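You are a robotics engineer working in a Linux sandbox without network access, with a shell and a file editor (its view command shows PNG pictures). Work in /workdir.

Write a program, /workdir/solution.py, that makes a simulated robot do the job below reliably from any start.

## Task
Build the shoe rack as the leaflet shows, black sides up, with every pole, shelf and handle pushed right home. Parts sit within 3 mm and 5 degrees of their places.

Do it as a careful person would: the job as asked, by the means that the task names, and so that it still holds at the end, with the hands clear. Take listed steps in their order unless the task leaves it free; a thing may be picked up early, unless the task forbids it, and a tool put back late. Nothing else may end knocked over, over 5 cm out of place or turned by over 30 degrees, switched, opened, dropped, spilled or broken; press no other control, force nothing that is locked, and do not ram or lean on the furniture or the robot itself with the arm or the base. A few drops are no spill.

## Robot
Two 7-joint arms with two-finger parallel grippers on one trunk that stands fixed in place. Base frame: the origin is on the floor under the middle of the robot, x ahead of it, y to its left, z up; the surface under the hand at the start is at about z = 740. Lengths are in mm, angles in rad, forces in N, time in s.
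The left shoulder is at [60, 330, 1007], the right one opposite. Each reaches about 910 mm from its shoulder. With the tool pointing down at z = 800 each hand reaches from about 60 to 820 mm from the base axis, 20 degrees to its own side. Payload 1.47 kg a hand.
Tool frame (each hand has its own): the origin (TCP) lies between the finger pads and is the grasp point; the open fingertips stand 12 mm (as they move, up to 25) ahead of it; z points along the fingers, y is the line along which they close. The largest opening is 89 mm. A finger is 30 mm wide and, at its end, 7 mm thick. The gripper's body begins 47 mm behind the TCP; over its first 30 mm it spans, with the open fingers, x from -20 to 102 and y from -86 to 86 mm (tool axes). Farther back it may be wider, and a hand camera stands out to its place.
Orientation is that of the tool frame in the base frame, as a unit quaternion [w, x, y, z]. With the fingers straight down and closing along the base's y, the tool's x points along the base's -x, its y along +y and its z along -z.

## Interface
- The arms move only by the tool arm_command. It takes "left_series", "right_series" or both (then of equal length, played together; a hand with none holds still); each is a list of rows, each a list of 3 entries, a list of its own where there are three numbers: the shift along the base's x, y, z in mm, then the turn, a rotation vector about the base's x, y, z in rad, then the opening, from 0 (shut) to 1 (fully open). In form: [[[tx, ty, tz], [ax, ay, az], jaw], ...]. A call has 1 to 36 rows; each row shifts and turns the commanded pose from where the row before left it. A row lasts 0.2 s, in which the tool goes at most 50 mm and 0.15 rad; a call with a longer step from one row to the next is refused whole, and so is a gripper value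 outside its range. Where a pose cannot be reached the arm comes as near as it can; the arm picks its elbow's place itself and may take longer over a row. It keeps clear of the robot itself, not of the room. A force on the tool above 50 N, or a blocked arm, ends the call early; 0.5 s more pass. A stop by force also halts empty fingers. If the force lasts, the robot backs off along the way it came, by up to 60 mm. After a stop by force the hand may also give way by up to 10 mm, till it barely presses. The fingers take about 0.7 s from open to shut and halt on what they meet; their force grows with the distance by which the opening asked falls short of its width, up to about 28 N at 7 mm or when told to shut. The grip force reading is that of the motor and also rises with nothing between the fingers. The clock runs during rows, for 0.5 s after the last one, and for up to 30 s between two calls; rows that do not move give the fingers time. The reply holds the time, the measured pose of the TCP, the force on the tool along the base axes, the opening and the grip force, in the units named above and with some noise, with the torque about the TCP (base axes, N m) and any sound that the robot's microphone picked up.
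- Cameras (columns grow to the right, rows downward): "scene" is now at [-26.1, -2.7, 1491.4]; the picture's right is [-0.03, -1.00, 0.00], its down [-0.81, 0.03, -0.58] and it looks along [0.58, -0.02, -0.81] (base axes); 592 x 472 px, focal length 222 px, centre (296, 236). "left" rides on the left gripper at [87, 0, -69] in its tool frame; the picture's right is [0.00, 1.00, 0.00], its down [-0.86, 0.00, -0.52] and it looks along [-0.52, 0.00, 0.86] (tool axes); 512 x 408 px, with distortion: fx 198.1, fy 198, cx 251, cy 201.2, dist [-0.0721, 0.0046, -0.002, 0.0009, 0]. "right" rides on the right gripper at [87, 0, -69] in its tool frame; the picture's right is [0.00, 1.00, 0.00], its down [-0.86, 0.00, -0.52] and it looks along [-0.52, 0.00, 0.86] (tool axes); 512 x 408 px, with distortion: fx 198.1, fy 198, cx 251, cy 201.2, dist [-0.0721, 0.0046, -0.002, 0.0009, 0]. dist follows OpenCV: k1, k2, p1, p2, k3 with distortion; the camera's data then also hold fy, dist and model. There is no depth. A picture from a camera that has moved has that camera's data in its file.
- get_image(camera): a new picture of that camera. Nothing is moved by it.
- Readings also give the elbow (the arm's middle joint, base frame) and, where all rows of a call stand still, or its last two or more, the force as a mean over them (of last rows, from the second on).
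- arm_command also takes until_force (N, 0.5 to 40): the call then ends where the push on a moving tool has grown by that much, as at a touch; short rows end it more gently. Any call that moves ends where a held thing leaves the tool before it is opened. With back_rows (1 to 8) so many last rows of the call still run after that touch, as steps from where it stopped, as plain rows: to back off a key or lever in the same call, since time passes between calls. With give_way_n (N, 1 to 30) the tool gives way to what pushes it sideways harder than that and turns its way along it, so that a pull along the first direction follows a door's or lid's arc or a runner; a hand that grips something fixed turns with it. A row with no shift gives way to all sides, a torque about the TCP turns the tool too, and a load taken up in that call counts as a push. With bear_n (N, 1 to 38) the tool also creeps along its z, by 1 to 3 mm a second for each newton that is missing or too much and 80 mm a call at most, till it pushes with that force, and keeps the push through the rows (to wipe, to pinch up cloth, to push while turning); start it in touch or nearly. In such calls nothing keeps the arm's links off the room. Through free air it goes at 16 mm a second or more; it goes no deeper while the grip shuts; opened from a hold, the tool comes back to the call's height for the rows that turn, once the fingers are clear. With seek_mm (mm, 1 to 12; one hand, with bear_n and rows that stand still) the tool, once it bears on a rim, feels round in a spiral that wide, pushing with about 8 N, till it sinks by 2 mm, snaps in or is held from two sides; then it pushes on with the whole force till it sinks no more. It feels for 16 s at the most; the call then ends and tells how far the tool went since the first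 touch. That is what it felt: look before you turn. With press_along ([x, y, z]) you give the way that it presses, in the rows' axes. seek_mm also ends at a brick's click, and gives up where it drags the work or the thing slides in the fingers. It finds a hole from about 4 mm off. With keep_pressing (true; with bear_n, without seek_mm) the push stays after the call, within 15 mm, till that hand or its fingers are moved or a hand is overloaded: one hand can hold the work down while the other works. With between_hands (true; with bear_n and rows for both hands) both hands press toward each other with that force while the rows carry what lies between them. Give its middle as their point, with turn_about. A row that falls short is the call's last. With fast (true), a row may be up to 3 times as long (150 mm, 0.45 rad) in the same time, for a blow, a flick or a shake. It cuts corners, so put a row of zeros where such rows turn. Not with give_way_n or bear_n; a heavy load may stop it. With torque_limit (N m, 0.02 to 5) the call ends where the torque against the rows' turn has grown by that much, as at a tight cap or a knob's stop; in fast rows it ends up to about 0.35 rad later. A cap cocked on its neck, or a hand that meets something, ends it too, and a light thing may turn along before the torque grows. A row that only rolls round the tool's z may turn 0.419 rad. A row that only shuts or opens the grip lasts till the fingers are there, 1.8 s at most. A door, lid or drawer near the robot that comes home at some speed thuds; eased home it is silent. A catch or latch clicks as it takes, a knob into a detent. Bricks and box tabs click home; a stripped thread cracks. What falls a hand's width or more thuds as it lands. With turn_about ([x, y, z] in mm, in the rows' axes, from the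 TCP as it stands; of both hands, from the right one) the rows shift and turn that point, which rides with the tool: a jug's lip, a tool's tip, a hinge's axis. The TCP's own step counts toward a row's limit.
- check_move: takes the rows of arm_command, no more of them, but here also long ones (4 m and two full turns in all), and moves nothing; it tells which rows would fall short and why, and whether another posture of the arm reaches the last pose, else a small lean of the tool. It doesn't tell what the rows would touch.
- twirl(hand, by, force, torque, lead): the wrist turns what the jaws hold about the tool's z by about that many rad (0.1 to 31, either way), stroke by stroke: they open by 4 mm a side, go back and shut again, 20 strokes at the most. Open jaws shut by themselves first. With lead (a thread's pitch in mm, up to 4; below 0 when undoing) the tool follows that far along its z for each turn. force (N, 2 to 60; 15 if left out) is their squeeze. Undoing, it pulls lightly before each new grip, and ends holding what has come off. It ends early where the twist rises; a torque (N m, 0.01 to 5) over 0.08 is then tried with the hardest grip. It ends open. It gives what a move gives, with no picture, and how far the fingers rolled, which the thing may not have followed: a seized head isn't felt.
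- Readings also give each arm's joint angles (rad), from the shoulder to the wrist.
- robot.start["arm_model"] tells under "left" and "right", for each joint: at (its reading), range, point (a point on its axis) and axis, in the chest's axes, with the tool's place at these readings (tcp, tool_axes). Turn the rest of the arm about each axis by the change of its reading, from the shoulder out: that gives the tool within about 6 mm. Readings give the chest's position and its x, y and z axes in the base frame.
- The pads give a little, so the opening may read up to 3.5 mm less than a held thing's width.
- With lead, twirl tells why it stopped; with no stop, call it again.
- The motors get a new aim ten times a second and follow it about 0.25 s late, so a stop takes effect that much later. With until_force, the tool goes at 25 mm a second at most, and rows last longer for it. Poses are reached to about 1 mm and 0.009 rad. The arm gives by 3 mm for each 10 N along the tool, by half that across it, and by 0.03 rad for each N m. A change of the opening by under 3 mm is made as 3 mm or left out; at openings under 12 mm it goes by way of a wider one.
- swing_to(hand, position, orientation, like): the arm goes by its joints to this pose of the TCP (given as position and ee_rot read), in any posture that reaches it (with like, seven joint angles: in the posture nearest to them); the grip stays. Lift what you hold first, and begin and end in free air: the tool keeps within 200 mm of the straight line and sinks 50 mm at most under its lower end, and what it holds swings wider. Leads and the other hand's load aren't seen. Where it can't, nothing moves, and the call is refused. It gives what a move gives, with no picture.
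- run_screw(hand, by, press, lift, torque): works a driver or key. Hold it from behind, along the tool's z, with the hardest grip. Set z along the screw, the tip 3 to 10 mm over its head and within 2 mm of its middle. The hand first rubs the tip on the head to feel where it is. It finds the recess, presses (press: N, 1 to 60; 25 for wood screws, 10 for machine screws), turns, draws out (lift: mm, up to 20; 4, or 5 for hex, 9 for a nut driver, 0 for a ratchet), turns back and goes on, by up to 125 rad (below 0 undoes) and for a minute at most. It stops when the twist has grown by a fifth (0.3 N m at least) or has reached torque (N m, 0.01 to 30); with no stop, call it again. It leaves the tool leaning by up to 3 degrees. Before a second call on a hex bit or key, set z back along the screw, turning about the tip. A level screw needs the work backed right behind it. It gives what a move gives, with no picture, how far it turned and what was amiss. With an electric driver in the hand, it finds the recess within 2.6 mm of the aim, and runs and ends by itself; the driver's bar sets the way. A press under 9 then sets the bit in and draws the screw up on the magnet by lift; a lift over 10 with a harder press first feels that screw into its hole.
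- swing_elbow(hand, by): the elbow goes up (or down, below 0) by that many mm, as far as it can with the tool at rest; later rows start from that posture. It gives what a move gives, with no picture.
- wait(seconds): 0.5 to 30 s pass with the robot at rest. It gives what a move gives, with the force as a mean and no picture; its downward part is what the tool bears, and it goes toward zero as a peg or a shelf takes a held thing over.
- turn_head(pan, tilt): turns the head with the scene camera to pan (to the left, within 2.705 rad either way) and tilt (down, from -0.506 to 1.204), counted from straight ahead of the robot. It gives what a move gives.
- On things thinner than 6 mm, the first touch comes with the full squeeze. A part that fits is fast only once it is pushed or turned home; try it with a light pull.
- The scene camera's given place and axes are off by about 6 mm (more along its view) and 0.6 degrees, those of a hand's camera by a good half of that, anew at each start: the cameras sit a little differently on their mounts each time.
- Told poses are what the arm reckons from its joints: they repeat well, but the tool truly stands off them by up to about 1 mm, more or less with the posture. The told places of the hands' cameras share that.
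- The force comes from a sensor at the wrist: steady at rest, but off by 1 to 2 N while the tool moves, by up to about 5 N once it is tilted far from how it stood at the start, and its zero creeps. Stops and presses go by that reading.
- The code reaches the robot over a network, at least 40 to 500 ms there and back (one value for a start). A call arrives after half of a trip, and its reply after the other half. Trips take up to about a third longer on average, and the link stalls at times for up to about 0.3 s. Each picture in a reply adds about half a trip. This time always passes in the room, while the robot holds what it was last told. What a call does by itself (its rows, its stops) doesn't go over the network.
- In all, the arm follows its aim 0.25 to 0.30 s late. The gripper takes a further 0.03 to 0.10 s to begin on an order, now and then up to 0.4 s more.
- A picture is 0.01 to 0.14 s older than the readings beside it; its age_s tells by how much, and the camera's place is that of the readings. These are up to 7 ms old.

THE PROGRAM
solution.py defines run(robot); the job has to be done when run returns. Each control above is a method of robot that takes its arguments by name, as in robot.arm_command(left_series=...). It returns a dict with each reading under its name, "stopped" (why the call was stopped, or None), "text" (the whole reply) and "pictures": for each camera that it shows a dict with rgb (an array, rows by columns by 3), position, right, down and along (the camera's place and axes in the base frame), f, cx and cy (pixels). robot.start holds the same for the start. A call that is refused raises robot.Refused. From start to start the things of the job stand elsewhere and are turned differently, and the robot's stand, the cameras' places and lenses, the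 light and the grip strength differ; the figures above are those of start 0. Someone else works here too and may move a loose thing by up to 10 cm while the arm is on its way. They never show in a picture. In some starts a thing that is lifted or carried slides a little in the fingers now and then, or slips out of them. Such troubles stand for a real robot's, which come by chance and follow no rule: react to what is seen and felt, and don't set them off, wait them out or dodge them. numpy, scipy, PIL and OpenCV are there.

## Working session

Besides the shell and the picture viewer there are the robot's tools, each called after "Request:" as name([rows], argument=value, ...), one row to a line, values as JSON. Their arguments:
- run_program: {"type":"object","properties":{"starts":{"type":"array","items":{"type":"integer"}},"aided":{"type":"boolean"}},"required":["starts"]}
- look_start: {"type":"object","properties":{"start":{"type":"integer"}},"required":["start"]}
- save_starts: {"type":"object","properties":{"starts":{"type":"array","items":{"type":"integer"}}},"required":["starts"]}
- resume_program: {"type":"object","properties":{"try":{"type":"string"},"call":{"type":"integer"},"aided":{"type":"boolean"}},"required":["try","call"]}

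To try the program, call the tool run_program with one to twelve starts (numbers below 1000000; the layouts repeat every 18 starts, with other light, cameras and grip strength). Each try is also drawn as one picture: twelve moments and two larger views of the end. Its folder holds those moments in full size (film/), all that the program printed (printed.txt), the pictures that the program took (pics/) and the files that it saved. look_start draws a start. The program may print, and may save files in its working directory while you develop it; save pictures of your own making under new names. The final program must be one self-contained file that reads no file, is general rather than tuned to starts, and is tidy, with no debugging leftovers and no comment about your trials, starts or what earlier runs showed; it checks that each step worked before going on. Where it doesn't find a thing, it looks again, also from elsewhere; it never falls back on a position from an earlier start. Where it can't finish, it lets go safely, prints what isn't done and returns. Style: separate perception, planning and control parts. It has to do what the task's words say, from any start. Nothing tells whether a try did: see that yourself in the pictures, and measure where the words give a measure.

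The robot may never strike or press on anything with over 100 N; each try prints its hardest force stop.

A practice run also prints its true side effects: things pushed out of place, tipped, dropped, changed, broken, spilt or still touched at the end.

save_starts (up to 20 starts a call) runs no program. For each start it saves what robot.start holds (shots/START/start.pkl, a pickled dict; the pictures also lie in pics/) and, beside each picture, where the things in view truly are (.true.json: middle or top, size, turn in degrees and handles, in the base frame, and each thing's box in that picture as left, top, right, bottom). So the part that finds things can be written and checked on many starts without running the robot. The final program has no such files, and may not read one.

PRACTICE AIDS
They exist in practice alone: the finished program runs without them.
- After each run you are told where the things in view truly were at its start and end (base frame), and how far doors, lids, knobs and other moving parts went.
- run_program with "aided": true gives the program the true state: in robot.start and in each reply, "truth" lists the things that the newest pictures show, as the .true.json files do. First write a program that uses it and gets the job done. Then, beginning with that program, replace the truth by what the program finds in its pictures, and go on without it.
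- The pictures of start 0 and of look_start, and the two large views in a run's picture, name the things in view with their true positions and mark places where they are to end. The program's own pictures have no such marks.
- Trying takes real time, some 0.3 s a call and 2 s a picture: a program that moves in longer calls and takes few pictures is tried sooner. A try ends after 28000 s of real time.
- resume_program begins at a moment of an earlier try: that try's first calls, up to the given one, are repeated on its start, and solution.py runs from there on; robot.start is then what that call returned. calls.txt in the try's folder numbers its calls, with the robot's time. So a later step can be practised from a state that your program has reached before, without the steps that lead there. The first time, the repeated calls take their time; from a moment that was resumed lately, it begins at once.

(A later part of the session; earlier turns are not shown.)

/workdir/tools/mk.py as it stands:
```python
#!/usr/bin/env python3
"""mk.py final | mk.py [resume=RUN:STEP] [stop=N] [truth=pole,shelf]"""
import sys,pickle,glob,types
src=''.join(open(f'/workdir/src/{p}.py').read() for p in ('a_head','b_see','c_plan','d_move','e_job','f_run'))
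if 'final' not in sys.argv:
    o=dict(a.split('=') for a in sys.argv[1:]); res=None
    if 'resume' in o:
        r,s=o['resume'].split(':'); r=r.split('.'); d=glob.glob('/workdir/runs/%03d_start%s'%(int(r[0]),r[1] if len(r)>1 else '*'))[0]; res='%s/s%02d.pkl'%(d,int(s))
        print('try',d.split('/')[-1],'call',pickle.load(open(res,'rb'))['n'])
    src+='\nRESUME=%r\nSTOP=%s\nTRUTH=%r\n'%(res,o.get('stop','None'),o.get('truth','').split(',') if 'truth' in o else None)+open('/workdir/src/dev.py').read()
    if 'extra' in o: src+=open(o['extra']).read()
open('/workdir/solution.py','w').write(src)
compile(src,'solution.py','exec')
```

```bash
cd /workdir && sed -n 1,330p src/e_job.py
```

```text
# ======================================================================================
# The job
# ======================================================================================

FINGERTIPS = np.array([0, 0, fingertip_reach(0)])
FINGER_HALF_WIDTH = 15.0
POLE_GRIPS = (25, 16, 8)   # how far under its top a pole may be held
FREE_DEPTH = 7.5           # how far a pole goes into a socket before it needs a push
CLOTH_FELT_TOP = 32.0      # where a light touch on a shelf's cloth ends
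HANDLE_FELT_TOP = 58.0     # a handle's top over its seats, as the pads feel it under a firm push
HOME = 2.0                 # how far above its seat a pressed part may be felt
TRIES = 7

POLE_RODS = [((0, 0, 5), (0, 0, POLE_LENGTH - 5), POLE_RADIUS)]
PANEL_RODS = [((-HALF_SPAN, 0, -z), (HALF_SPAN, 0, -z), 10) for z in (10, 60, 110)]
SHELF_RODS = [(corner(x, 1, 23), corner(x, -1, 23), 23) for x in (-0.9, 0, 0.9)]
HANDLE_RODS = [((x, HALF_SPAN, 0), (x, -HALF_SPAN, 0), 9) for x in (-8, 22, HANDLE_HEIGHT)]


class Builder:
    """Builds the rack in the leaflet's order. Each hand serves its own end of the rack.

    A step goes on from whatever state it finds, so after a mishap it is simply called again.
    """

    def __init__(self, robot):
        self.arms = Arms(robot)
        self.cameras = Cameras(robot, self.arms.aim)
        self.layout = Layout()
        self.planner = Planner(robot, self.layout)
        self.at_rest = {hand: False for hand in HANDS}
        self.mishaps = self.misses = 0     # in the step at hand

    def steps(self):
        """The steps as (name, method, arguments)."""
        steps = [("finding the parts", self.survey, ())]
        steps += [(f"checking the {hand} camera", self.calibrate, (hand,)) for hand in HANDS]
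        for storey in (0, 1):
            for hand, x_sign in itertools.product(HANDS, (-1, 1)):
                name = f"{'front' if x_sign < 0 else 'rear'} {hand} pole on shelf {storey + 1}"
                steps.append((name, self.fit_pole, (hand, storey, (x_sign, SIDE[hand]))))
            steps += [(f"{hand} panel on shelf {storey + 1}", self.fit_panel, (hand, storey)) for hand in HANDS[::-1]]
            steps.append((f"shelf {storey + 2}", self.fit_shelf, (HANDS[storey], storey + 1)))
        return steps + [(f"{hand} handle", self.fit_handle, (hand,)) for hand in HANDS]

    def build(self):
        """Does the steps, and leaves the hands empty and clear. Returns the names of the steps not done."""
        steps = self.steps()
        while steps and self.attempt(*steps[0]):
            del steps[0]
        for hand in HANDS:
            self.attempt(f"clearing the {hand} hand", self.withdraw, (hand,))
        return [name for name, _, _ in steps]

    def attempt(self, name, method, arguments):
        self.mishaps = self.misses = 0
        while self.mishaps < TRIES:
            try:
                method(*arguments)
                return True
            except (Mishap, self.arms.robot.Refused) as trouble:
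                self.mishaps += 1
                self.misses += isinstance(trouble, Miss)
                print(f"{name}: {trouble}")
        return False

    def aim_off(self):
        """How far to aim beside the place that is seen: nothing, unless a part has missed twice."""
        return 0.0 if self.misses < 2 else 3.0 * (-1) ** self.misses

    # ---- getting about ----

    def look(self, hand):
        return self.cameras.from_hand(hand, self.arms.pose(hand), self.arms.opening(hand))

    def go(self, hand, goal, ignore=(), stride=40.0):
        load, balls = self.arms.load[hand], None
        if load:
            ignore, balls = [*ignore, load.source], load.balls()
        route = self.planner.route(hand, self.arms.aim[hand], goal, self.arms.opening(hand), balls, ignore)
        self.at_rest[hand] = False
        for stage in stages(self.arms.aim[hand], route):
            self.arms.travel(hand, stage, stride)
            for _ in range(2):
                if self.planner.elbow_droop(hand, stage[-1], self.arms.elbow(hand)) > 15:
                    self.arms.raise_elbow(hand)

    def rest(self, hand):
        if not self.at_rest[hand]:
            pose = self.planner.rest(hand)
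            self.go(hand, pose)
            if self.arms.is_twisted(hand):
                self.arms.swing_to(hand, pose, self.planner.bearing(hand, origin_of(pose)))
            self.at_rest[hand] = True

    def unwind(self, hand):
        if self.arms.is_twisted(hand):
            self.rest(hand)

    def make_ready(self, hand):
        """Gets ready for work with one hand, with the other one out of the way."""
        self.rest(OTHER[hand])
        self.unwind(hand)

    def put_back(self, hand):
        """Sets what the hand holds down where it was taken from."""
        load = self.arms.load[hand]
        self.go(hand, shift(135 * UP) @ load.taken_at, stride=20.0)
        self.arms.touch(hand, -140 * UP, 3.0, 4.5)
        self.arms.release(hand, load.width + 8)
        self.arms.move_by(hand, 70 * UP)

    def withdraw(self, hand):
        if self.arms.load[hand]:
            self.put_back(hand)
        self.rest(hand)

    # ---- finding things ----

    def survey(self):
        for hand in HANDS:
            pose = self.planner.rest(hand)
            self.arms.swing_to(hand, pose, self.planner.bearing(hand, origin_of(pose)))
        for pan, tilt in ((0, 0), (0.25, 0.1), (-0.25, 0.1)):
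            if self.find_parts(self.cameras.overview(pan, tilt)):
                self.layout.fence_off_leaflet()
                return
        self.layout.rack = None
        raise Mishap("not all parts were found")

    def find_parts(self, view):
        """Enters in the layout roughly where the parts are. Returns whether all showed clearly."""
        layout, scores = self.layout, []

        def find(outline, guess, reach, yaw_reach, contrast):
            pose, score = find_on_table(view, outline, guess, reach, yaw_reach * DEG, 8, contrast)
            scores.append(score)
            return pose

        layout.rack = find(cloth_outline, level((500, 0, TABLE_Z), 0), (160, 240), 25, 0.12)
        layout.block = find(block_outline, layout.rack @ shift(240, 0, 0), (120, 200), 35, 0.3)
        for hand, side in SIDE.items():
            layout.stands[hand] = find(stand_outline, layout.rack @ shift(60, side * 300, 0), (200, 100), 25, 0.3)
            beyond = layout.rack @ shift(60, side * 500, 0) @ turn(side * 90 * DEG * UP)
            layout.spare_shelves[hand] = find(cloth_outline, beyond, (140, 220), 25, 0.12)
            layout.spare_handles[hand] = layout.rack @ shift(-220, side * 135, COLLAR_RADIUS)
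        return min(scores) > 0.2

    def calibrate(self, hand):
        """Finds how the hand's camera sits, from views of the base shelf's sockets."""
        self.make_ready(hand)
        self.arms.grip(hand, 0)
        layout, mount, sightings, misfit = self.layout, self.cameras.mount[hand], [], np.inf
        for swing, tilt, distance, inward in ((0, 20, 330, 130), (80, 5, 270, 0), (-80, 5, 270, 60),
                                              (-30, 35, 270, 30), (10, 0, 250, 0)):
            target = place(layout.rack_end(0, SIDE[hand]), (0, -SIDE[hand] * inward, 0))
            heading = self.planner.bearing(hand, target) + SIDE[hand] * swing * DEG
            self.go(hand, viewing_pose(target, heading, tilt * DEG, distance))
            view = self.look(hand)
            found = find_shelf_roughly(view, layout.rack)
            if found:
                sightings += [(self.arms.pose(hand) @ mount, signs, unit((spot - view.eye) @ view.pose[:3, :3]))
                              for signs, spot in found[1].items()]
                step, layout.rack, misfit = solve_mount(sightings, found[0])
                self.cameras.mount[hand] = nudge(mount, step)
        if len(sightings) < 8 or misfit > 1.0:
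            self.cameras.mount[hand] = mount
            raise Mishap("the views of the base shelf's sockets were too few, or did not agree")
        self.sight_block(hand)
        layout.stands[hand] = self.sight_fixture(hand, "panel stand", find_stand, layout.stands[hand])

    def sight_fixture(self, hand, name, finder, guess):
        """Finds a wooden fixture from right above it, or else from other sides."""
        target = origin_of(guess) + 30 * UP
        for swing, tilt, distance in ((0, 20, 320), (-25, 30, 350), (25, 25, 350)):
            heading = (yaw_of(guess) + self.planner.bearing(hand, target)) / 2 + swing * DEG
            self.go(hand, self.planner.within_reach(hand, viewing_pose(target, heading, tilt * DEG, distance, 14 * DEG)))
            pose = finder(self.look(hand), guess)
            if pose is not None:
                return pose
        raise Mishap(f"the {name} was not found")

    def sight_block(self, hand):
        finder = functools.partial(find_block, full_holes=self.layout.full_holes)
        self.layout.block = self.sight_fixture(hand, "block", finder, self.layout.block)

    def track_rack(self, hand):
        """Finds the rack again by its top shelf, most exactly at the hand's end. Returns how far it had moved."""
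        layout, view, side = self.layout, self.look(hand), SIDE[hand]
        before = layout.shelf(layout.top_level)
        pose, _ = find_shelf_outline(view, before)
        pose, support = find_rack_end(view, pose, side, layout.topmost_at(side))
        if support < 0.6:
            raise Mishap("the rack was not found")
        layout.rack = pose @ shift(-layout.top_level * TIER * UP)
        return np.linalg.norm(difference(before, pose)[0])

    def sight_rack(self, hand):
        self.watch_end(hand, self.layout.top_level)
        self.track_rack(hand)

    def sight_sockets(self, hand, storey, wanted):
        """Finds open sockets of the rack's top shelf, and with them the rack. Returns them by corner."""
        layout, view = self.layout, self.look(hand)
        sockets = find_sockets(view, layout.shelf(storey), 10, layout.open_sockets(storey))
        if not set(wanted) <= set(sockets):
            self.sight_rack(hand)
            raise Mishap("the socket was not where it was expected")
        layout.rack = settle_on_sockets(view, layout.shelf(storey), sockets) @ shift(-storey * TIER * UP)
        return sockets

    # ---- pressing ----

    @contextlib.contextmanager
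    def pressing(self, hand, top, dome, ignore, force):
        """Keeps the shut fingertips pressed on a spot that is at top once its part is home.

        dome is the spot's radius, or 0 where it is flat. Gives how far above home the spot is felt.
        """
        arms = self.arms
        if arms.jaw[hand] > 0:
            arms.grip(hand, 0)
        contact = FINGERTIPS if dome else FINGERTIPS - FINGER_HALF_WIDTH * AHEAD

        def approach(heading, tilt):
            touching = tool_pose(top - dome * UP, heading, tilt) @ shift(-contact - dome * UP)
            return [shift(rise * UP) @ touching for rise in (22, 0)]

        tilts = tilts_near(5, 5, 30)
        hover, home = approach(*self.planner.best_stance(hand, top, approach, 0, tilts, ignore, swings=(0, -30, 30)))
        self.go(hand, hover, ignore)
        arms.align(hand, hover, contact, 1.0)
        free, wanted = arms.force(hand), place(home, contact)[2]
        arms.touch(hand, -28 * UP, 3.0, 2.5)
        left_over = arms.press(hand, contact, force, wanted - 8, free) - wanted
        if left_over < -4:
            arms.travel(hand, [hover], 10.0)
            self.sight_rack(hand)
            raise Mishap("the part was not under the fingers that were to press it")
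        try:
            yield left_over
        finally:
            arms.ease_off(hand)
            arms.travel(hand, [hover], 10.0)

    def press_home(self, hand, top, dome, ignore, force):
        with self.pressing(hand, top, dome, ignore, force) as left_over:
            return left_over

    def steadying(self, hand):
        """Holds the hand's end of the rack down, since the top sways under a push."""
        layout, side = self.layout, SIDE[hand]
        height = HANDLE_FELT_TOP if side in layout.rack_handles else END_BAR_TOP - SHELF_HEIGHT
        return self.pressing(hand, place(layout.rack_end(2, side), height * UP), 0, [("shelf", 2), ("handle", side)], 18.0)

    # ---- poles ----

    def fit_pole(self, hand, storey, signs):
        self.make_ready(hand)
        if (storey, signs) not in self.layout.rack_poles:
            if not self.arms.load[hand]:
                self.fetch_pole(hand, self.layout.socket(storey, signs))
            self.insert_pole(hand, storey, signs)
        top, name = self.layout.pole_top(storey, signs), ("pole", storey, signs)
        if not any(self.press_home(hand, top, POLE_RADIUS, [name], force) < HOME for force in (35.0, 45.0)):
            raise Mishap("the pole did not go home")

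    def track_block(self, hand, empty_holes):
        outline = functools.partial(block_outline, empty_holes=empty_holes)
        self.layout.block, _ = fit(self.look(hand), outline, self.layout.block, (2, 2, 0, 0, 0, 0.005))

    def fetch_pole(self, hand, socket):
        """Draws a pole from the block, in a hold that also suits its socket. A pole's frame is at its lower tip."""
        layout, arms, planner = self.layout, self.arms, self.planner
        own = [hole for hole in layout.full_holes if (hole < 4) == (hand == "left")]
        hole = min(own, key=lambda hole: abs(hole - 3.5))

        def holding(tip, heading, tilt, depth):
            return tool_pose(tip + (POLE_LENGTH - depth) * UP, heading, tilt)

        def approach(heading, hold):
            return [holding(layout.hole_floor(hole) + rise * UP, heading, *hold) for rise in (hold[1] + 35, 0)]

        holds = {(tilt, depth): cost + max(POLE_GRIPS) - depth
                 + planner.strain(hand, [holding(socket + 16 * UP, planner.bearing(hand, socket), tilt, depth)], 10)
                 for tilt, cost in tilts_near(15, 0, 35).items() for depth in POLE_GRIPS}
        stance = planner.best_stance(hand, layout.hole_floor(hole), approach, 24, holds, [("hole", hole)])
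        arms.grip(hand, 24)
        self.go(hand, approach(*stance)[0])
        self.track_block(hand, layout.empty_holes())
        hover, grasp = approach(*stance)
        if arms.follow(hand, [grasp], 5.0, until_force=5.0):
            arms.align(hand, grasp, np.zeros(3), 0.7)
            arms.take(hand, level(layout.hole_floor(hole), stance[0]), POLE_RODS, ("hole", hole), (7, 12))
        load = arms.load[hand]
        if not load:
            arms.grip(hand, 24)
            arms.travel(hand, [hover], 15.0)
            self.sight_block(hand)
            raise Mishap("no pole came between the fingers")
        arms.move_by(hand, (BLOCK_SIZE[2] - BLOCK_FLOOR + 30) * UP, 6.0)
        self.track_block(hand, layout.empty_holes() + [hole])
        tip = layout.hole_floor(hole) + (arms.pose(hand)[2, 3] - load.taken_at[2, 3]) * UP
        load.pose = inverse(arms.pose(hand)) @ level(tip, stance[0])

    def insert_pole(self, hand, storey, signs):
        layout, arms, load = self.layout, self.arms, self.arms.load[hand]
        socket, tip = layout.socket(storey, signs), origin_of(load.pose)

        def above_socket(heading, tilt):
            return [level(socket + rise * UP, heading) @ inverse(load.pose) for rise in (20, -SOCKET_DEPTH)]

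        heading, _ = self.planner.best_stance(hand, socket, above_socket, 10, {0: 0}, swings=(0, -20, 20, -40, 40))
        self.go(hand, level(socket + 25 * UP, heading) @ shift(-45, 0, 0) @ inverse(load.pose))
        socket = self.sight_sockets(hand, storey, [signs])[signs]
        hover = level(socket + 16 * UP, heading) @ shift(self.aim_off(), 0, 0) @ inverse(load.pose)
        arms.travel(hand, [hover], 15.0)
        arms.align(hand, hover, tip, 0.6)
        entered = True
        with contextlib.suppress(Slip):     # a pole that slips here lands in its socket, as pressing will show
            arms.touch(hand, -29 * UP, 4.0)
            entered = place(arms.pose(hand), tip)[2] < socket[2] - FREE_DEPTH / 2
            if entered:
                arms.touch(hand, -14 * UP, 19.0)
        if not entered:
            arms.travel(hand, [shift(10 * UP) @ hover], 10.0)
            self.feel_for_tip(hand, place(layout.shelf(storey), corner(0.4 * signs[0], 0.7 * signs[1], CLOTH_FELT_TOP)), heading)
            raise Miss("the pole did not go into its socket")
        arms.release(hand, 26)
```

```bash
cd /workdir && sed -n 331,640p src/e_job.py; cat src/f_run.py
```

```text
        layout.full_holes.remove(load.source[1])
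        layout.rack_poles.append((storey, signs))
        arms.move_by(hand, (max(POLE_GRIPS) + 42) * UP)

    def feel_for_tip(self, hand, spot, heading):
        """Finds how far a pole has slid in the fingers, by touching its tip on a known spot."""
        arms, load = self.arms, self.arms.load[hand]
        hover = level(spot + 40 * UP, heading) @ inverse(load.pose)
        self.go(hand, hover)
        if arms.touch(hand, -55 * UP, 2.5, 3.0):
            load.pose = load.pose @ shift((spot - origin_of(arms.pose(hand) @ load.pose)) * UP)
        arms.travel(hand, [hover], 15.0)

    # ---- panels ----

    def fit_panel(self, hand, storey):
        self.make_ready(hand)
        if not self.arms.load[hand]:
            self.fetch_panel(hand, storey)
        self.slide_panel_on(hand, storey)

    def fetch_panel(self, hand, storey):
        """Draws a panel off its stand. A panel's frame is in the middle of its top edge."""
        layout, arms = self.layout, self.arms
        source = ("slot", hand, min(layout.full_slots[hand]))
        start, end = layout.slot(*source[1:]), layout.rack_end(storey, SIDE[hand]) @ shift(PANEL_HEIGHT * UP)
        holds = [tool_pose((offset, 0, 3), 0, tilt * DEG) for offset in (0, -25, 25, -50) for tilt in (5, 15, 25)]
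        paths = [[start, shift(130 * UP) @ start], [shift(POLE_LENGTH * UP) @ end, end]]
        hold = self.planner.best_hold(hand, holds, paths, 24, [source])
        arms.grip(hand, 40)
        for vantage, reach in ((tool_pose((-20, 0, 90), 0, 15 * DEG), 10), (tool_pose((-30, 0, 130), 0, 20 * DEG), (35, 20))):
            self.go(hand, start @ vantage)
            panel = find_panel(self.look(hand), start, reach)
            if panel is not None:
                break
        else:
            layout.stands[hand] = self.sight_fixture(hand, "panel stand", find_stand, layout.stands[hand])
            raise Mishap("the panel was not on its stand")
        arms.grip(hand, 24)
        hover = panel @ shift(32 * UP) @ hold
        self.go(hand, hover, [source])
        if arms.follow(hand, [panel @ hold], 5.0, until_force=4.0):
            arms.align(hand, panel @ hold, np.zeros(3), 0.7)
            arms.take(hand, panel, PANEL_RODS, source, (0.7, 4))
        if not arms.load[hand]:
            arms.grip(hand, 24)
            arms.travel(hand, [hover], 15.0)
            raise Mishap("the panel did not come between the fingers")
        arms.move_by(hand, 130 * UP, 15.0)

    def slide_panel_on(self, hand, storey):
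        layout, arms, load, side = self.layout, self.arms, self.arms.load[hand], SIDE[hand]
        over_poles = POLE_LENGTH - SOCKET_DEPTH + 18

        def hand_at(outward, rise):
            return layout.rack_end(storey, side) @ shift(0, side * outward, PANEL_HEIGHT + rise) @ inverse(load.pose)

        self.go(hand, hand_at(45, over_poles))
        self.track_rack(hand)
        hover = hand_at(self.aim_off(), over_poles)
        arms.travel(hand, [hover], 15.0)
        arms.align(hand, hover, place(load.pose, [(s * HALF_SPAN, 0, -PANEL_HEIGHT) for s in (1, -1)]), 1.0)
        arms.touch(hand, -(over_poles + 4) * UP, 3.0, 4.5)
        if arms.pose(hand)[2, 3] > hand_at(0, 20)[2, 3]:
            arms.travel(hand, [hover], 15.0)
            raise Miss("the panel did not slide down the poles")
        arms.release(hand, 24)
        layout.full_slots[hand].remove(load.source[2])
        layout.rack_panels.append((storey, side))
        arms.move_by(hand, 70 * UP)

    # ---- shelves ----

    def fit_shelf(self, hand, storey):
        layout, watcher = self.layout, OTHER[hand]
        for either in HANDS:
            if not self.arms.load[either]:
                self.unwind(either)
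        if layout.top_level < storey:
            self.watch_end(watcher, storey)
            if not self.arms.load[hand]:
                self.watch_end(hand, storey)
                loose = shift((SOCKET_DEPTH - FREE_DEPTH) * UP) @ layout.shelf(storey)
                if not all(self.end_is_on_poles(looker, storey, loose) for looker in HANDS):
                    self.track_rack(hand)
                    self.rest(hand)
                    self.fetch_shelf(hand, storey)
            if self.arms.load[hand]:
                self.swing_shelf_over(hand, storey)
                self.set_shelf_on(hand, storey)
            del layout.spare_shelves[hand]
            layout.top_level = storey
        left_over = [self.press_home(presser, place(layout.shelf(storey), corner(0, SIDE[presser], END_BAR_TOP)), 0,
                                     [("shelf", storey)], 45.0) for presser in (watcher, hand, watcher, hand)]
        if max(left_over[2:]) > HOME:
            raise Mishap("the shelf did not go home")

    def watch_end(self, hand, storey, distance=260):
        """Brings the hand's camera over its end of the rack, clear of a shelf that comes to this storey.

        A handle is seen from further out, so that it shows against the cloth.
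        """
        outward = 120 if SIDE[hand] in self.layout.rack_handles else -30
        target = place(self.layout.rack_end(storey, SIDE[hand]), (0, SIDE[hand] * outward, 25))

        def pose_for(heading, tilt):
            return [viewing_pose(target, heading, tilt, distance, 14 * DEG)]

        tilts = tilts_near(20, 20, 50)
        self.go(hand, pose_for(*self.planner.best_stance(hand, target, pose_for, 60, tilts, swings=(0, -20, 20)))[0])
        if not self.arms.load[hand]:
            self.arms.grip(hand, 60)

    def end_is_on_poles(self, hand, storey, guess):
        """Whether the hand's camera sees a shelf's sockets right over the poles at its end of the rack."""
        seen, end = find_held_shelf(self.look(hand), guess, -SIDE[hand]), corner(0, SIDE[hand])
        if seen is None:
            return False
        off = place(seen, end) - place(self.layout.shelf(storey), end)
        return np.linalg.norm(off[:2]) < 4.5 and abs(off[2] - SOCKET_DEPTH / 2) < SOCKET_DEPTH

    def fetch_shelf(self, hand, storey):
        """Lifts the hand's spare shelf by its near end bar."""
        layout, arms, side, source = self.layout, self.arms, SIDE[hand], ("spare", hand)
        close, far_off = (tool_pose(corner(-0.2, y * side, z), 0, 15 * DEG) for y, z in ((1, 150), (0.5, 330)))
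        for vantage in (close, far_off, close):
            self.go(hand, layout.spare_shelves[hand] @ vantage)
            found = find_shelf(self.look(hand), layout.spare_shelves[hand])
            if found:
                shelf = layout.spare_shelves[hand] = found[0]
                if all((x, side) in found[1] for x in (1, -1)):
                    break
        else:
            raise Mishap("the shelf was not found")
        # The further the fingers lean outward, the deeper they get between the bar and the cloth.
        manners = [(lean, 0) for lean in (18, 15, 12, 9, 7)] + [(7, tilt) for tilt in range(5, 31, 5)]
        holds = [turn(-side * lean * DEG * AHEAD, corner(0, side, 30)) @ tool_pose(corner(0, side, 24), 0, -tilt * DEG)
                 @ shift(-FINGERTIPS) for lean, tilt in manners]
        hold = self.planner.best_hold(hand, holds, [[shelf], [layout.shelf(storey)]], 24, list(layout.boxes()))
        hover = shelf @ hold @ shift(-22 * UP)
        arms.grip(hand, 23)
        self.go(hand, hover, [source])
        if self.mishaps < 3 and not find_sockets(self.look(hand), shelf, 2, [(1, side), (-1, side)]):
            raise Mishap("the shelf was no longer where it had been seen")
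        arms.align(hand, hover, FINGERTIPS, 0.6)
        arms.touch(hand, 30 * hover[:3, 2], 2.0)
        if place(inverse(shelf) @ arms.pose(hand), FINGERTIPS)[2] < END_BAR_TOP - 5.5:
            arms.take(hand, shelf, SHELF_RODS, source, (10.5, 19))
        if not arms.load[hand]:
            arms.grip(hand, 23)
            arms.travel(hand, [hover], 15.0)
            raise Mishap("the end bar did not come between the fingers")
        arms.move_by(hand, 40 * UP, 8.0)

    def swing_shelf_over(self, hand, storey):
        """Brings the shelf over the poles with its far end raised. Each end of the rack counts as its own hand saw it."""
        layout, arms, load, side = self.layout, self.arms, self.arms.load[hand], SIDE[hand]
        near, far = corner(0, side), corner(0, -side)
        raised = shift((SOCKET_DEPTH + 25) * UP) @ turn(-side * 6 * DEG * AHEAD, near)
        near_end = place(layout.rack, near)
        if np.linalg.norm((place(arms.pose(hand) @ load.pose, near) - near_end)[:2]) < 30:
            return
        standby = load.taken_at @ load.pose @ raised
        lift = storey * TIER * UP - np.clip(place(standby, near)[0] - 300, 0, 50) * AHEAD
        arms.travel(hand, [shift(lift) @ standby @ inverse(load.pose)], 20.0, 0.05)
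        if self.track_rack(OTHER[hand]) > 10:
            raise Mishap("the rack had moved")
        layout.rack = match_level(layout.rack, [near, far], [near_end, place(layout.rack, far)], np.ones(2))
        arms.travel(hand, [layout.shelf(storey) @ raised @ inverse(load.pose)], 20.0, 0.08)

    def sight_far_end(self, hand, storey):
        """Finds how the shelf hangs in the hand, with the other hand's camera; it backs off if it has to."""
        tool, load, side = self.arms.pose(hand), self.arms.load[hand], SIDE[hand]
        believed = tool @ load.pose
        for distance in (None, 310, 350):
            if distance:
                self.watch_end(OTHER[hand], storey, distance)
            seen = find_held_shelf(self.look(OTHER[hand]), believed, side)
            if seen is not None:
                ends = place(believed, corner(0, side)), place(seen, corner(0, -side))
                load.pose = inverse(tool) @ shelf_between(*ends, side, believed[:3, 0])
                return
        raise Mishap("the shelf's far end was not seen")

    def set_shelf_on(self, hand, storey):
        """Lines the shelf up under the other hand's camera, and sets it on the poles."""
        layout, arms, load, side, watcher = self.layout, self.arms, self.arms.load[hand], SIDE[hand], OTHER[hand]
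        near, far = corner(0, side), corner(0, -side)
        for rise in (14, 6, 5):
            self.sight_far_end(hand, storey)
            hover = layout.shelf(storey) @ shift(0, self.aim_off(), SOCKET_DEPTH + rise) @ inverse(load.pose)
            arms.follow(hand, [hover], 8.0, 0.03)
        arms.align(hand, hover, place(load.pose, [near, far]), 1.0)
        if not (arms.touch(hand, -20 * UP, 4.0) and self.end_is_on_poles(watcher, storey, arms.pose(hand) @ load.pose)):
            arms.move_by(hand, 30 * UP, 8.0)
            raise Miss("the shelf did not settle on the poles")
        arms.touch(hand, -6 * UP, 12.0)
        self.let_go_of_shelf(hand)

    def let_go_of_shelf(self, hand):
        """Draws the fingers off the end bar, and feels that it stays behind.

        A leaning finger can jam between the bar and the cloth, so the hand first comes upright.
        """
        arms, tool, load = self.arms, self.arms.pose(hand), self.arms.load[hand]
        shelf = tool @ load.pose
        lean = np.arcsin(tool[:3, 2] @ shelf[:3, 1])
        upright = turn(-lean * shelf[:3, 0], place(shelf, (0, SIDE[hand] * CLOTH_END, CLOTH_TOP))) @ tool
        arms.ease_off(hand)
        for play in (5, 14, 28):
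            arms.release(hand, load.width + play)
            arms.follow(hand, [upright, shift(18 * UP) @ upright], 4.0, 0.05)
            if arms.grip(hand, 0) < 3:
                arms.move_by(hand, 20 * UP)
                return
        arms.release(hand, 60)
        raise Mishap("the shelf did not come off the fingers")

    # ---- handles ----

    def fit_handle(self, hand):
        layout, side = self.layout, SIDE[hand]
        self.make_ready(hand)
        if side not in layout.rack_handles:
            if not self.arms.load[hand]:
                self.rest(hand)
                self.fetch_handle(hand)
            self.sight_rack(OTHER[hand])
            with self.steadying(OTHER[hand]):
                self.insert_handle(hand)
        tops = [place(layout.rack_end(2, side), (x, 0, HANDLE_FELT_TOP)) for x in (0, 65, -65)]
        left_over = [self.press_home(hand, top, 0, [("handle", side)], force) for top, force in zip(tops, (45, 38, 38))]
        if max(left_over[1:]) > HOME:
            raise Mishap("the handle did not go home")

    def fetch_handle(self, hand):
        """Picks up a handle by its bar, with the camera toward the leg that is to be the rear one."""
        layout, arms, side = self.layout, self.arms, SIDE[hand]
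        bar = np.array([HANDLE_HEIGHT, side * 8, HANDLE_RADIUS - COLLAR_RADIUS])

        def above_bar(height, lean, tilt=0):
            return turn(-lean * DEG * LEFT, bar) @ tool_pose(bar + height * UP, side * 90 * DEG, tilt * DEG)

        arms.grip(hand, 26)
        for vantage, reach, yaw_reach in ((above_bar(150, 15, 15), (70, 90), 20), (above_bar(260, 15, 20), 160, 180)):
            self.go(hand, layout.spare_handles[hand] @ vantage)
            handle = find_handle(self.look(hand), layout.spare_handles[hand], reach, yaw_reach * DEG)
            if handle is not None:
                break
        else:
            raise Mishap("the handle was not found")
        layout.spare_handles[hand] = handle
        holds = [above_bar(19, lean) for lean in (3, 7, 12)]
        hover = shift(35 * UP) @ handle @ self.planner.best_hold(hand, holds, [[shift(60 * UP) @ handle, handle]], 26, ["table"])
        self.go(hand, hover, ["table"])
        if self.mishaps < 3 and not shows_handle_at(self.look(hand), handle, side):
            raise Mishap("the handle was no longer where it had been seen")
        arms.align(hand, hover, FINGERTIPS, 0.7)
        arms.touch(hand, -41 * UP, 2.0, 3.0)
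        if place(arms.pose(hand), FINGERTIPS)[2] < TABLE_Z + 7:
            arms.move_by(hand, 1.0 * UP)
            arms.take(hand, handle @ turn(1.3 * DEG * LEFT), HANDLE_RODS, ("spare handle", hand), (12, 17))
        if not arms.load[hand]:
            arms.grip(hand, 26)
            arms.travel(hand, [hover], 15.0)
            raise Mishap("the handle did not come between the fingers")
        arms.move_by(hand, 60 * UP, 10.0)
        beside = place(layout.rack_end(1, side), (-220, side * 90, 100))
        self.go(hand, moved_to(arms.aim[hand], beside))

    def insert_handle(self, hand):
        layout, arms, load, side = self.layout, self.arms, self.arms.load[hand], SIDE[hand]

        def hand_at(ahead, outward, rise, roll=0):
            standing = frame((ahead, side * outward, PEG_LENGTH + rise), side * LEFT, UP)
            pose = layout.rack_end(2, side) @ standing @ inverse(load.pose)
            return turn(side * roll * DEG * layout.rack[:3, 0], origin_of(pose)) @ pose

        self.go(hand, layout.rack_end(2, side) @ tool_pose((-85, side * 75, 100), 0, 27 * DEG))
        self.sight_sockets(hand, 2, [(1, side), (-1, side)])
        self.go(hand, hand_at(-80, -100, 30, 50))
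        seen = find_held_handle(self.look(hand), arms.pose(hand) @ load.pose, side)
        if seen is None:
            raise Mishap("the handle was not seen in the hand")
        load.pose = inverse(arms.pose(hand)) @ seen
        hover, pegs = hand_at(0, self.aim_off(), 4), place(load.pose, [(-PEG_LENGTH, y, 0) for y in (HALF_SPAN, -HALF_SPAN)])
        self.go(hand, hand_at(0, 0, 25))
        arms.travel(hand, [hover], 15.0)
        arms.align(hand, hover, pegs, 0.8)
        free, entered, bar = arms.steady_force(hand), True, place(load.pose, (HANDLE_HEIGHT, 0, 0))
        mouth = place(hand_at(0, 0, 0), bar)[2]
        with contextlib.suppress(Slip):     # a handle that slips here stays in its sockets, as pressing will show
            entered = arms.press(hand, bar, 11.0, mouth - FREE_DEPTH, free) < mouth - FREE_DEPTH / 2
            if entered:
                arms.press(hand, bar, 44.0, mouth - PEG_LENGTH - 4, free)
                arms.ease_off(hand)
                entered = arms.is_held_back(hand, free)
        if not entered:
            arms.travel(hand, [hand_at(0, 0, 20)], 10.0)
            raise Miss("the handle did not go into its sockets")
        arms.release(hand, 30)
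        layout.rack_handles.append(side)
        arms.move_by(hand, -60 * arms.aim[hand][:3, 2])


def run(robot):
    not_done = Builder(robot).build()
    print("Not done: " + "; ".join(not_done) + "." if not_done else "The shoe rack is built.")
```

```bash
cd /workdir && cat src/dev.py; cat tmp/fallen.py; cat tmp/d2.py; cat tmp/x_drop.py; cat tmp/dropset.py
```

```text
# ---------------------------------------------------------------- development harness
import pickle, os, time, traceback, functools
np.set_printoptions(precision=1, suppress=True, linewidth=200)
class Spy:
    def __init__(s, robot): s.r=robot; s.n=0; s.start=robot.start; s.Refused=robot.Refused; s.npic=0; s.t=0; s.truth=None
    def __getattr__(s, name):
        f=getattr(s.r,name)
        def g(**kw):
            s.n+=1; r=f(**kw)
            if 'truth' in r: s.truth=r['truth']
            if not T0 and s.truth and name=='get_image': T0.extend(s.truth)
            s.t=r.get('clock',s.t)
            if name!='get_image':
                for l in r['text'].split('\n'):
                    if not l.startswith(('clock','left_','right_','chest','head pan','left joints allow','right joints allow','stops so far')) and 'changed by as much as was asked' not in l: log('  >>',l[:200])
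            return r
        return g
SPY=None; BUILDER=None; T0=[]; LOG=open('log.txt','w')
def log(*a): print('[%d|%.0f]'%(SPY.n,SPY.t),*a,file=LOG,flush=True)
def fmt(v):
    if isinstance(v,np.ndarray) and v.shape==(4,4):
        return '<%.1f %.1f %.1f y%.2f z(%.3f %.3f %.3f)>'%(*v[:3,3],yaw_of(v)/DEG,*v[:3,2])
    if isinstance(v,(tuple,list)): return '('+', '.join(fmt(x) for x in v)+')'
    if isinstance(v,dict): return '{'+', '.join('%s:%s'%(k,fmt(x)) for k,x in v.items())+'}'
    if isinstance(v,(float,np.floating)): return '%.3f'%v
    if isinstance(v,View): return 'V%s'%getattr(v,'id','')
    if callable(v): return getattr(v,'__name__','f')
    return str(v)
def trace(name,owner=None,args=False,after=None):
    f=getattr(owner,name) if owner else globals()[name]
    @functools.wraps(f)
    def g(*a,**k):
        r=f(*a,**k)
        log(name,fmt(a[1 if owner else 0:]) if args else '','->',fmt(r),after(*a) if after else '')
        return r
    if owner: setattr(owner,name,g)
    else: globals()[name]=g
def swivel(s,hand):
    m=SPY.start['arm_model'][hand]; q=s.reading[hand+'_joint angles']; T=np.eye(4)
    for a,p,at,qq in list(zip(m['axis'],m['point'],m['at'],q))[:4]: T=T@turn(unit(a)*(qq-at),np.array(p))
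    S=np.array(m['point'][0]); W=place(T,m['point'][5])-S; E=place(T,m['point'][3])-S; w=unit(W); e=unit(E-w*(E@w)); up=unit(UP-w*w[2])
    return SIDE[hand]*np.arctan2(e@np.cross(up,w),e@up)/DEG
def armstate(s,hand,*a):
    r=s.reading; return '%s at %s F%s T%s o%.1f j3 %.2f j7 %.2f sw%.0f'%(hand,fmt(s.pose(hand)),s.force(hand),r[hand+'_wrist_torque'],s.opening(hand),r[hand+'_joint angles'][2],r[hand+'_joint angles'][6],swivel(s,hand))+(' other %s'%s.force(OTHER[hand]) if abs(s.force(OTHER[hand])[2])>5 else '')
for n in [n for n in list(globals()) if n.startswith('find_') and n!='find_bore']+['solve_mount']: trace(n)
for n in ('travel','align','grip','touch','press','ease_off','steady_force','swing_to','raise_elbow'): trace(n,Arms,after=armstate)
trace('best_stance',Planner); trace('best_hold',Planner); trace('end_is_on_poles',Builder); trace('track_rack',Builder); trace('press_home',Builder)
_route=Planner.route
def route(s,hand,start,goal,opening,load=None,ignore=()):
    r=_route(s,hand,start,goal,opening,load,ignore); path=[start]+r
    ps=np.array([blend(a,b,k/12) for a,b in zip(path,path[1:]) for k in range(13)])
    log('route',[tuple(np.round(origin_of(p)).astype(int).tolist()) for p in r],'gap %.0f stretch %.0f'%(s.gaps(hand,ps,opening,load,ignore).min(),s.stretch(hand,ps).max())); return r
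Planner.route=route
_vinit=View.__init__
def vinit(s,picture,pose=None):
    _vinit(s,picture,pose); s.picture=picture; s.id=SPY.n
View.__init__=vinit
def saveview(v,name,**kw):
    p={k:x for k,x in v.picture.items() if k!='rgb'}
    cv2.imwrite('v%04d.png'%v.id,v.picture['rgb'][:,:,::-1]); pickle.dump(dict(picture=p,pose=v.pose,name=name,truth=SPY.truth,**kw),open('v%04d.pkl'%v.id,'wb')); log('view',v.id,name)
    for h in HANDS:
      l=BUILDER and BUILDER.arms.load[h]
      if l and SPY.truth:
        kind,mid={'hole':('pole',(0,0,79)),'slot':('panel',(0,0,-60)),'spare':('shelf',(0,0,23)),'spare handle':('handle',(25,0,0))}.get(l.source[0],('pole',(0,0,79)))
        c=place(BUILDER.arms.pose(h)@l.pose,mid); ts=[t for t in SPY.truth if t['name'].endswith(kind)]
        if ts:
            t=min(ts,key=lambda t:np.linalg.norm(t['centre']-c)); log('   HELD',kind,'truth-belief',np.array(t['centre'])-c,'tilt',t['tilt'],'yaw',t['yaw'])
    if SPY.truth and TRUTH: log('   truth',' '.join('%s%s|%s,%s'%(t['name'].split()[-1][:2],[int(c) for c in t['centre']],t['yaw'],t['tilt']) for t in SPY.truth if t['name'].split()[-1] in TRUTH and not any(u['name']==t['name'] and np.linalg.norm(np.subtract(u['centre'],t['centre']))<4 for u in T0)))
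_fh=Cameras.from_hand; _ov=Cameras.overview
def fh(s,hand,tool,opening):
    v=_fh(s,hand,tool,opening); saveview(v,hand,tool=tool,opening=opening); return v
def ov(s,*a):
    v=_ov(s,*a); saveview(v,'scene'); return v
Cameras.from_hand=fh; Cameras.overview=ov
def getstate(b):
    return dict(layout=b.layout.__dict__,aim=b.arms.aim,jaw=b.arms.jaw,load={h:l and l.__dict__ for h,l in b.arms.load.items()},reading={k:v for k,v in b.arms.reading.items() if k not in('pictures','truth')},
      cameras={k:v for k,v in b.cameras.__dict__.items() if k!='robot'},own={k:v for k,v in b.__dict__.items() if k not in('arms','cameras','layout','planner','robot','steps','withdraw')},n=SPY.n)
def restore_loads(b,st):
    for h,l in st.get('load',{}).items():
        if l: b.arms.load[h]=Load.__new__(Load); b.arms.load[h].__dict__.update(l)
def run(robot):
    global SPY,BUILDER
    SPY=Spy(robot); first=0
    if RESUME:
        st=pickle.load(open(RESUME,'rb')); SPY.start=st['start']; first=st['step']; SPY.n=st['n']
    b=BUILDER=Builder(SPY)
    if RESUME:
        b.layout.__dict__.update(st['layout']); b.arms.aim=st['aim']; b.arms.jaw=st['jaw']; b.arms.reading=st['reading']; restore_loads(b,st); b.cameras.__dict__.update(st['cameras']); b.__dict__.update(st['own'])
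    t0=time.process_time(); steps=b.steps()
    def wrap(i,name,method):
        def g(*a):
            if not os.path.exists('s%02d.pkl'%i): pickle.dump(dict(getstate(b),start=SPY.start,step=i),open('s%02d.pkl'%i,'wb'))
            log('=====',i,name)
            try: return method(*a)
            except Exception as e:
                log('EXC',traceback.format_exc()[-900:] if not isinstance(e,Mishap) else repr(e)); print('(step',i,'call %d)'%SPY.n,end=' '); raise
        return g
    todo=[(name,wrap(i,name,m),a) for i,(name,m,a) in enumerate(steps)][first:STOP]
    b.steps=lambda: todo
    if STOP: b.withdraw=lambda hand: None
    nsteps=len(todo)
    print('NOT DONE',b.build()[:1])
    pickle.dump(dict(getstate(b),start=SPY.start,step=first+nsteps),open('s%02d.pkl'%(first+nsteps),'wb'))
    print('calls',SPY.n,'clock',SPY.t,'cpu %.0f'%(time.process_time()-t0))

def sheet_points(half_width, lengthwise, counts):
    return np.array(list(itertools.product(np.linspace(-half_width, half_width, counts[0]), *lengthwise)))

PANEL_POINTS = np.array(list(itertools.product(np.linspace(-105, 105, 12), [0], np.linspace(-115, -5, 8))))
CLOTH_POINTS = np.array(list(itertools.product(np.linspace(-97, 97, 5), np.linspace(-CLOTH_END, CLOTH_END, 8), [CLOTH_TOP])))
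PANEL_MIDDLE = np.array([0, 0, -PANEL_HEIGHT / 2])

def panel_outline(eye):
    rows = []
    for sign in (1, -1):
        top, bottom = np.array([sign * HALF_SPAN, 0, 0]), np.array([sign * HALF_SPAN, 0, -PANEL_HEIGHT])
        rows.append(tube_edges(top - 4 * UP, bottom + 4 * UP, SLEEVE_RADIUS, eye, bright=False, step=8))
        rows += [ring_edges(end, SLEEVE_RADIUS, 12) for end in (top, bottom)]
    for z in (0, -PANEL_HEIGHT):
        rows.append(tube_edges((-85, 0, z), (85, 0, z), 0.7, eye, bright=False, step=14))
    return np.vstack(rows)

def darkness(views, poses, points):
    placed = (np.column_stack([points, np.ones(len(points))]) @ poses[:, :3].reshape(-1, 4).T).reshape(len(points), -1, 3)
    total = 0
    for view in views:
        light = view.sample(view.project(placed), LIGHT)
        sight = placed - view.eye
        distance = np.linalg.norm(sight, axis=-1)
        area = (np.abs(np.sum(sight * poses[:, :3, 1], axis=-1)) / distance + P['thick']) * (300 / distance) ** 2
        total += np.mean(area * np.nan_to_num(np.clip((P['mid'] - light) / P['soft'], P['neg'], 1)), axis=0)
    return total / len(views) - np.maximum(TABLE_Z + 3 - placed[..., 2].min(axis=0), 0) / 100

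P=dict(thick=0.15,mid=0.45,soft=0.15,neg=-1.5,n=20000,rounds=14,keep=200)
def search_dark(views, points, start, spread):
    """start: pose about the part's middle"""
    random = np.random.default_rng(0)
    def jitter(poses, spread):
        steps = random.normal(size=(len(poses), 6)) * spread
        poses = poses.copy()
        poses[:, :3, 3] += steps[:, :3]
        poses[:, :3, :3] = poses[:, :3, :3] @ Rotation.from_rotvec(steps[:, 3:]).as_matrix()
        return poses
    poses = jitter(np.repeat([start], P['n'], axis=0), spread)
    scores = darkness(views, poses, points)
    poses = poses[np.argsort(-scores)[:P['keep']]]
    for size in np.geomspace(20, 2, P['rounds']):
        tried = np.concatenate([poses] + [jitter(poses, size * np.repeat([1, 0.012], 3) * random.random((len(poses), 6))) for _ in range(15)])
        scores = darkness(views, tried, points).reshape(16, -1)
        poses = tried.reshape(16, -1, 4, 4)[scores.argmax(axis=0), np.arange(len(poses))]
    scores = scores.max(axis=0); order = np.argsort(-scores)
    return poses[order], scores[order]
import sys; sys.path.insert(0,'/workdir/tmp')
from dropset import *
from multiprocessing import Pool
G={}; loadsrc(G,('a_head','b_see','c_plan')); exec(open('/workdir/tmp/fallen.py').read(),G); globals().update({k:v for k,v in G.items() if not k.startswith('__')})
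np.set_printoptions(precision=1,suppress=True,linewidth=200)
C=dropcases()
def truth_of(c,views,L):
    side=SIDE[c['hand']]; known=[place(L.slot(c['hand'],s),PANEL_MIDDLE) for s in L.full_slots[c['hand']]]+[place(L.rack_end(st,sd),60*UP) for st,sd in L.rack_panels]
    for v in views:
        for t in v.meta['truth']:
            if t['name'].endswith('panel') and (t['centre'][1]-L.rack[1,3])*side>0 and all(np.linalg.norm(t['centre']-k)>12 for k in known): return t
def job(k):
    c=C[k]; L=Layout(); L.__dict__.update(c['state']['layout']); hand=c['hand']
    views=[loadview(G,c['run'],n) for n in c['views']]; t=truth_of(c,views,L); t0=time.process_time()
    masked=[loadview(G,c['run'],n) for n in c['views']]
    for v in masked:
        for name,(foot,size) in L.boxes().items():
            if name[0] in('spare','shelf'): v.hide(place(foot,CLOTH_POINTS*(1.05,1.03,1)))
            if name[0] in('slot','panel'): v.hide(place(foot,[p+(0,y,PANEL_HEIGHT) for p in PANEL_POINTS*(1.08,1,1.04) for y in (-9,9)]))
    mid=(origin_of(L.rack_end(0,SIDE[hand]))+origin_of(L.slot(*c['state']['slot'][1:])))/2; mid[2]=795
    poses,scores=G['search_dark'](masked,PANEL_POINTS-PANEL_MIDDLE,moved_to(L.rack,mid),(60,70,15,0.7,0.1,0.4))
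    pose=poses[0]@shift(-PANEL_MIDDLE)
    p2,sup=fit(views[0],panel_outline,pose,(4,4,4,.05,.05,.05),(6,5,4,3,2,1.5),pivot=PANEL_MIDDLE,more_views=views[1:])
    def err(p):
        if t is None: return 'no truth %s'%place(p,PANEL_MIDDLE)
        return '%s yaw %.0f tilt %.0f'%(place(p,PANEL_MIDDLE)-t['centre'],(yaw_of(p)/DEG-t['yaw'])%180-90,np.arccos(abs(p[2,2]))/DEG-min(t['tilt'],180-t['tilt']))
    if len(sys.argv)>1:
        montage([draw(m,v.rgb,[(panel_outline,pose),(panel_outline,p2)],2,(60,0,460,300))[::-1,::-1] for v,m in zip(views,masked)],'/workdir/tmp/m.png',2400)
    return '%d %s %s tilt %s score %.2f %s | sup %.2f %s  %.1fs'%(k,c['run'],hand,t and t['tilt'],scores[0],err(pose),sup,err(p2),time.process_time()-t0)
if __name__=='__main__':
    with Pool(2) as Q:
        for r in Q.map(job,list(map(int,sys.argv[1:])) or range(len(C))): print(r)

_slide=Builder.slide_panel_on
def slide(s,hand,storey):
    rng=np.random.default_rng(int(abs(SPY.start['pictures']['scene']['position'][0])*1000)%100000+(hand=='left'))
    want=1
    if storey!=want: return _slide(s,hand,storey)
    layout,arms,load,side=s.layout,s.arms,s.arms.load[hand],SIDE[hand]
    goal=layout.rack_end(storey,side)@shift(0,side*45,PANEL_HEIGHT+POLE_LENGTH-SOCKET_DEPTH+18)@inverse(load.pose)
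    path=s.planner.route(hand,arms.aim[hand],goal,2,load.balls(),[load.source]); rows=[]
    for g in path:
        o,r=difference(arms.aim[hand],g); n=int(max(np.linalg.norm(o)/40,np.linalg.norm(r)/.13))+1
        rows+=[[(o/n).tolist(),(r/n).tolist(),0.0] for _ in range(n)]+[arms.still(hand)]; arms.aim[hand]=g
    k=int(rng.integers(0,len(rows))); arms.load[hand]=None; arms.jaw[hand]=0.3
    for r in rows[k:]: r[2]=0.3
    log('DROP',storey,k,len(rows)); arms.send(hand,rows); arms.grip(hand,80)
    layout.full_slots[hand].remove(load.source[2])
    mid=(origin_of(layout.rack_end(0,side))+origin_of(layout.slot(*load.source[1:])))/2
    for dx,dy in ((0,-130),(0,0),(0,130),(-130,130),(-130,0),(-130,-130)):
        eye=np.array([mid[0]+dx,mid[1]+side*dy,1130+130*storey])
        def pose_for(h,t): return [tool_pose(eye,h,t)@shift(-CAMERA_IN_TOOL)]
        s.go(hand,s.planner.within_reach(hand,pose_for(*s.planner.best_stance(hand,eye,pose_for,80,tilts_near(25,20,45),swings=(0,-20,20)))[0]))
        s.look(hand)
    p=[t for t in SPY.truth if t['name'].endswith('panel') and t['centre'][1]*side>layout.rack[1,3]*side]
    print('DROP',hand,storey,k,len(rows),'end',origin_of(layout.rack_end(0,side))[:2],[(t['centre'],t['yaw'],t['tilt']) for t in p if abs(t['centre'][2]-812)>1.5 and abs(t['centre'][2]-846)>1.5 or t['tilt']>1])
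    pickle.dump(dict(getstate(s),start=SPY.start,slot=load.source),open('drop_%s.pkl'%hand,'wb'))
    if hand=='left': raise SystemExit
Builder.slide_panel_on=slide
_run=run
def run(robot):
    try: _run(robot)
    except SystemExit: pass
import sys,re; sys.path.insert(0,'/workdir/tools')
from t import *
def dropcases():
    C=[]
    for d in sorted(glob.glob('/workdir/runs/05[45]_*')):
        run='%d.%s'%(int(d.split('/')[-1][:3]),d.split('start')[1]); L=open(d+'/log.txt').read().split('\n')
        for i,l in enumerate(L):
            if '] DROP' in l:
                vs=[(int(m[1]),m[2]) for x in L[i:] if (m:=re.search(r'\] view (\d+) (\w+)',x))][:6]
                hand=vs[0][1]; st=pickle.load(open(d+'/drop_%s.pkl'%hand,'rb'))
                C.append(dict(run=run,hand=hand,views=[v[0] for v in vs],state=st,storey=int(l.split('DROP')[1].split()[0])))
    return C
```

```bash
cd /workdir && python3 tools/mk.py final && cp -r src tmp/src_bak7 && wc -l solution.py
```

```text
1689 solution.py
```

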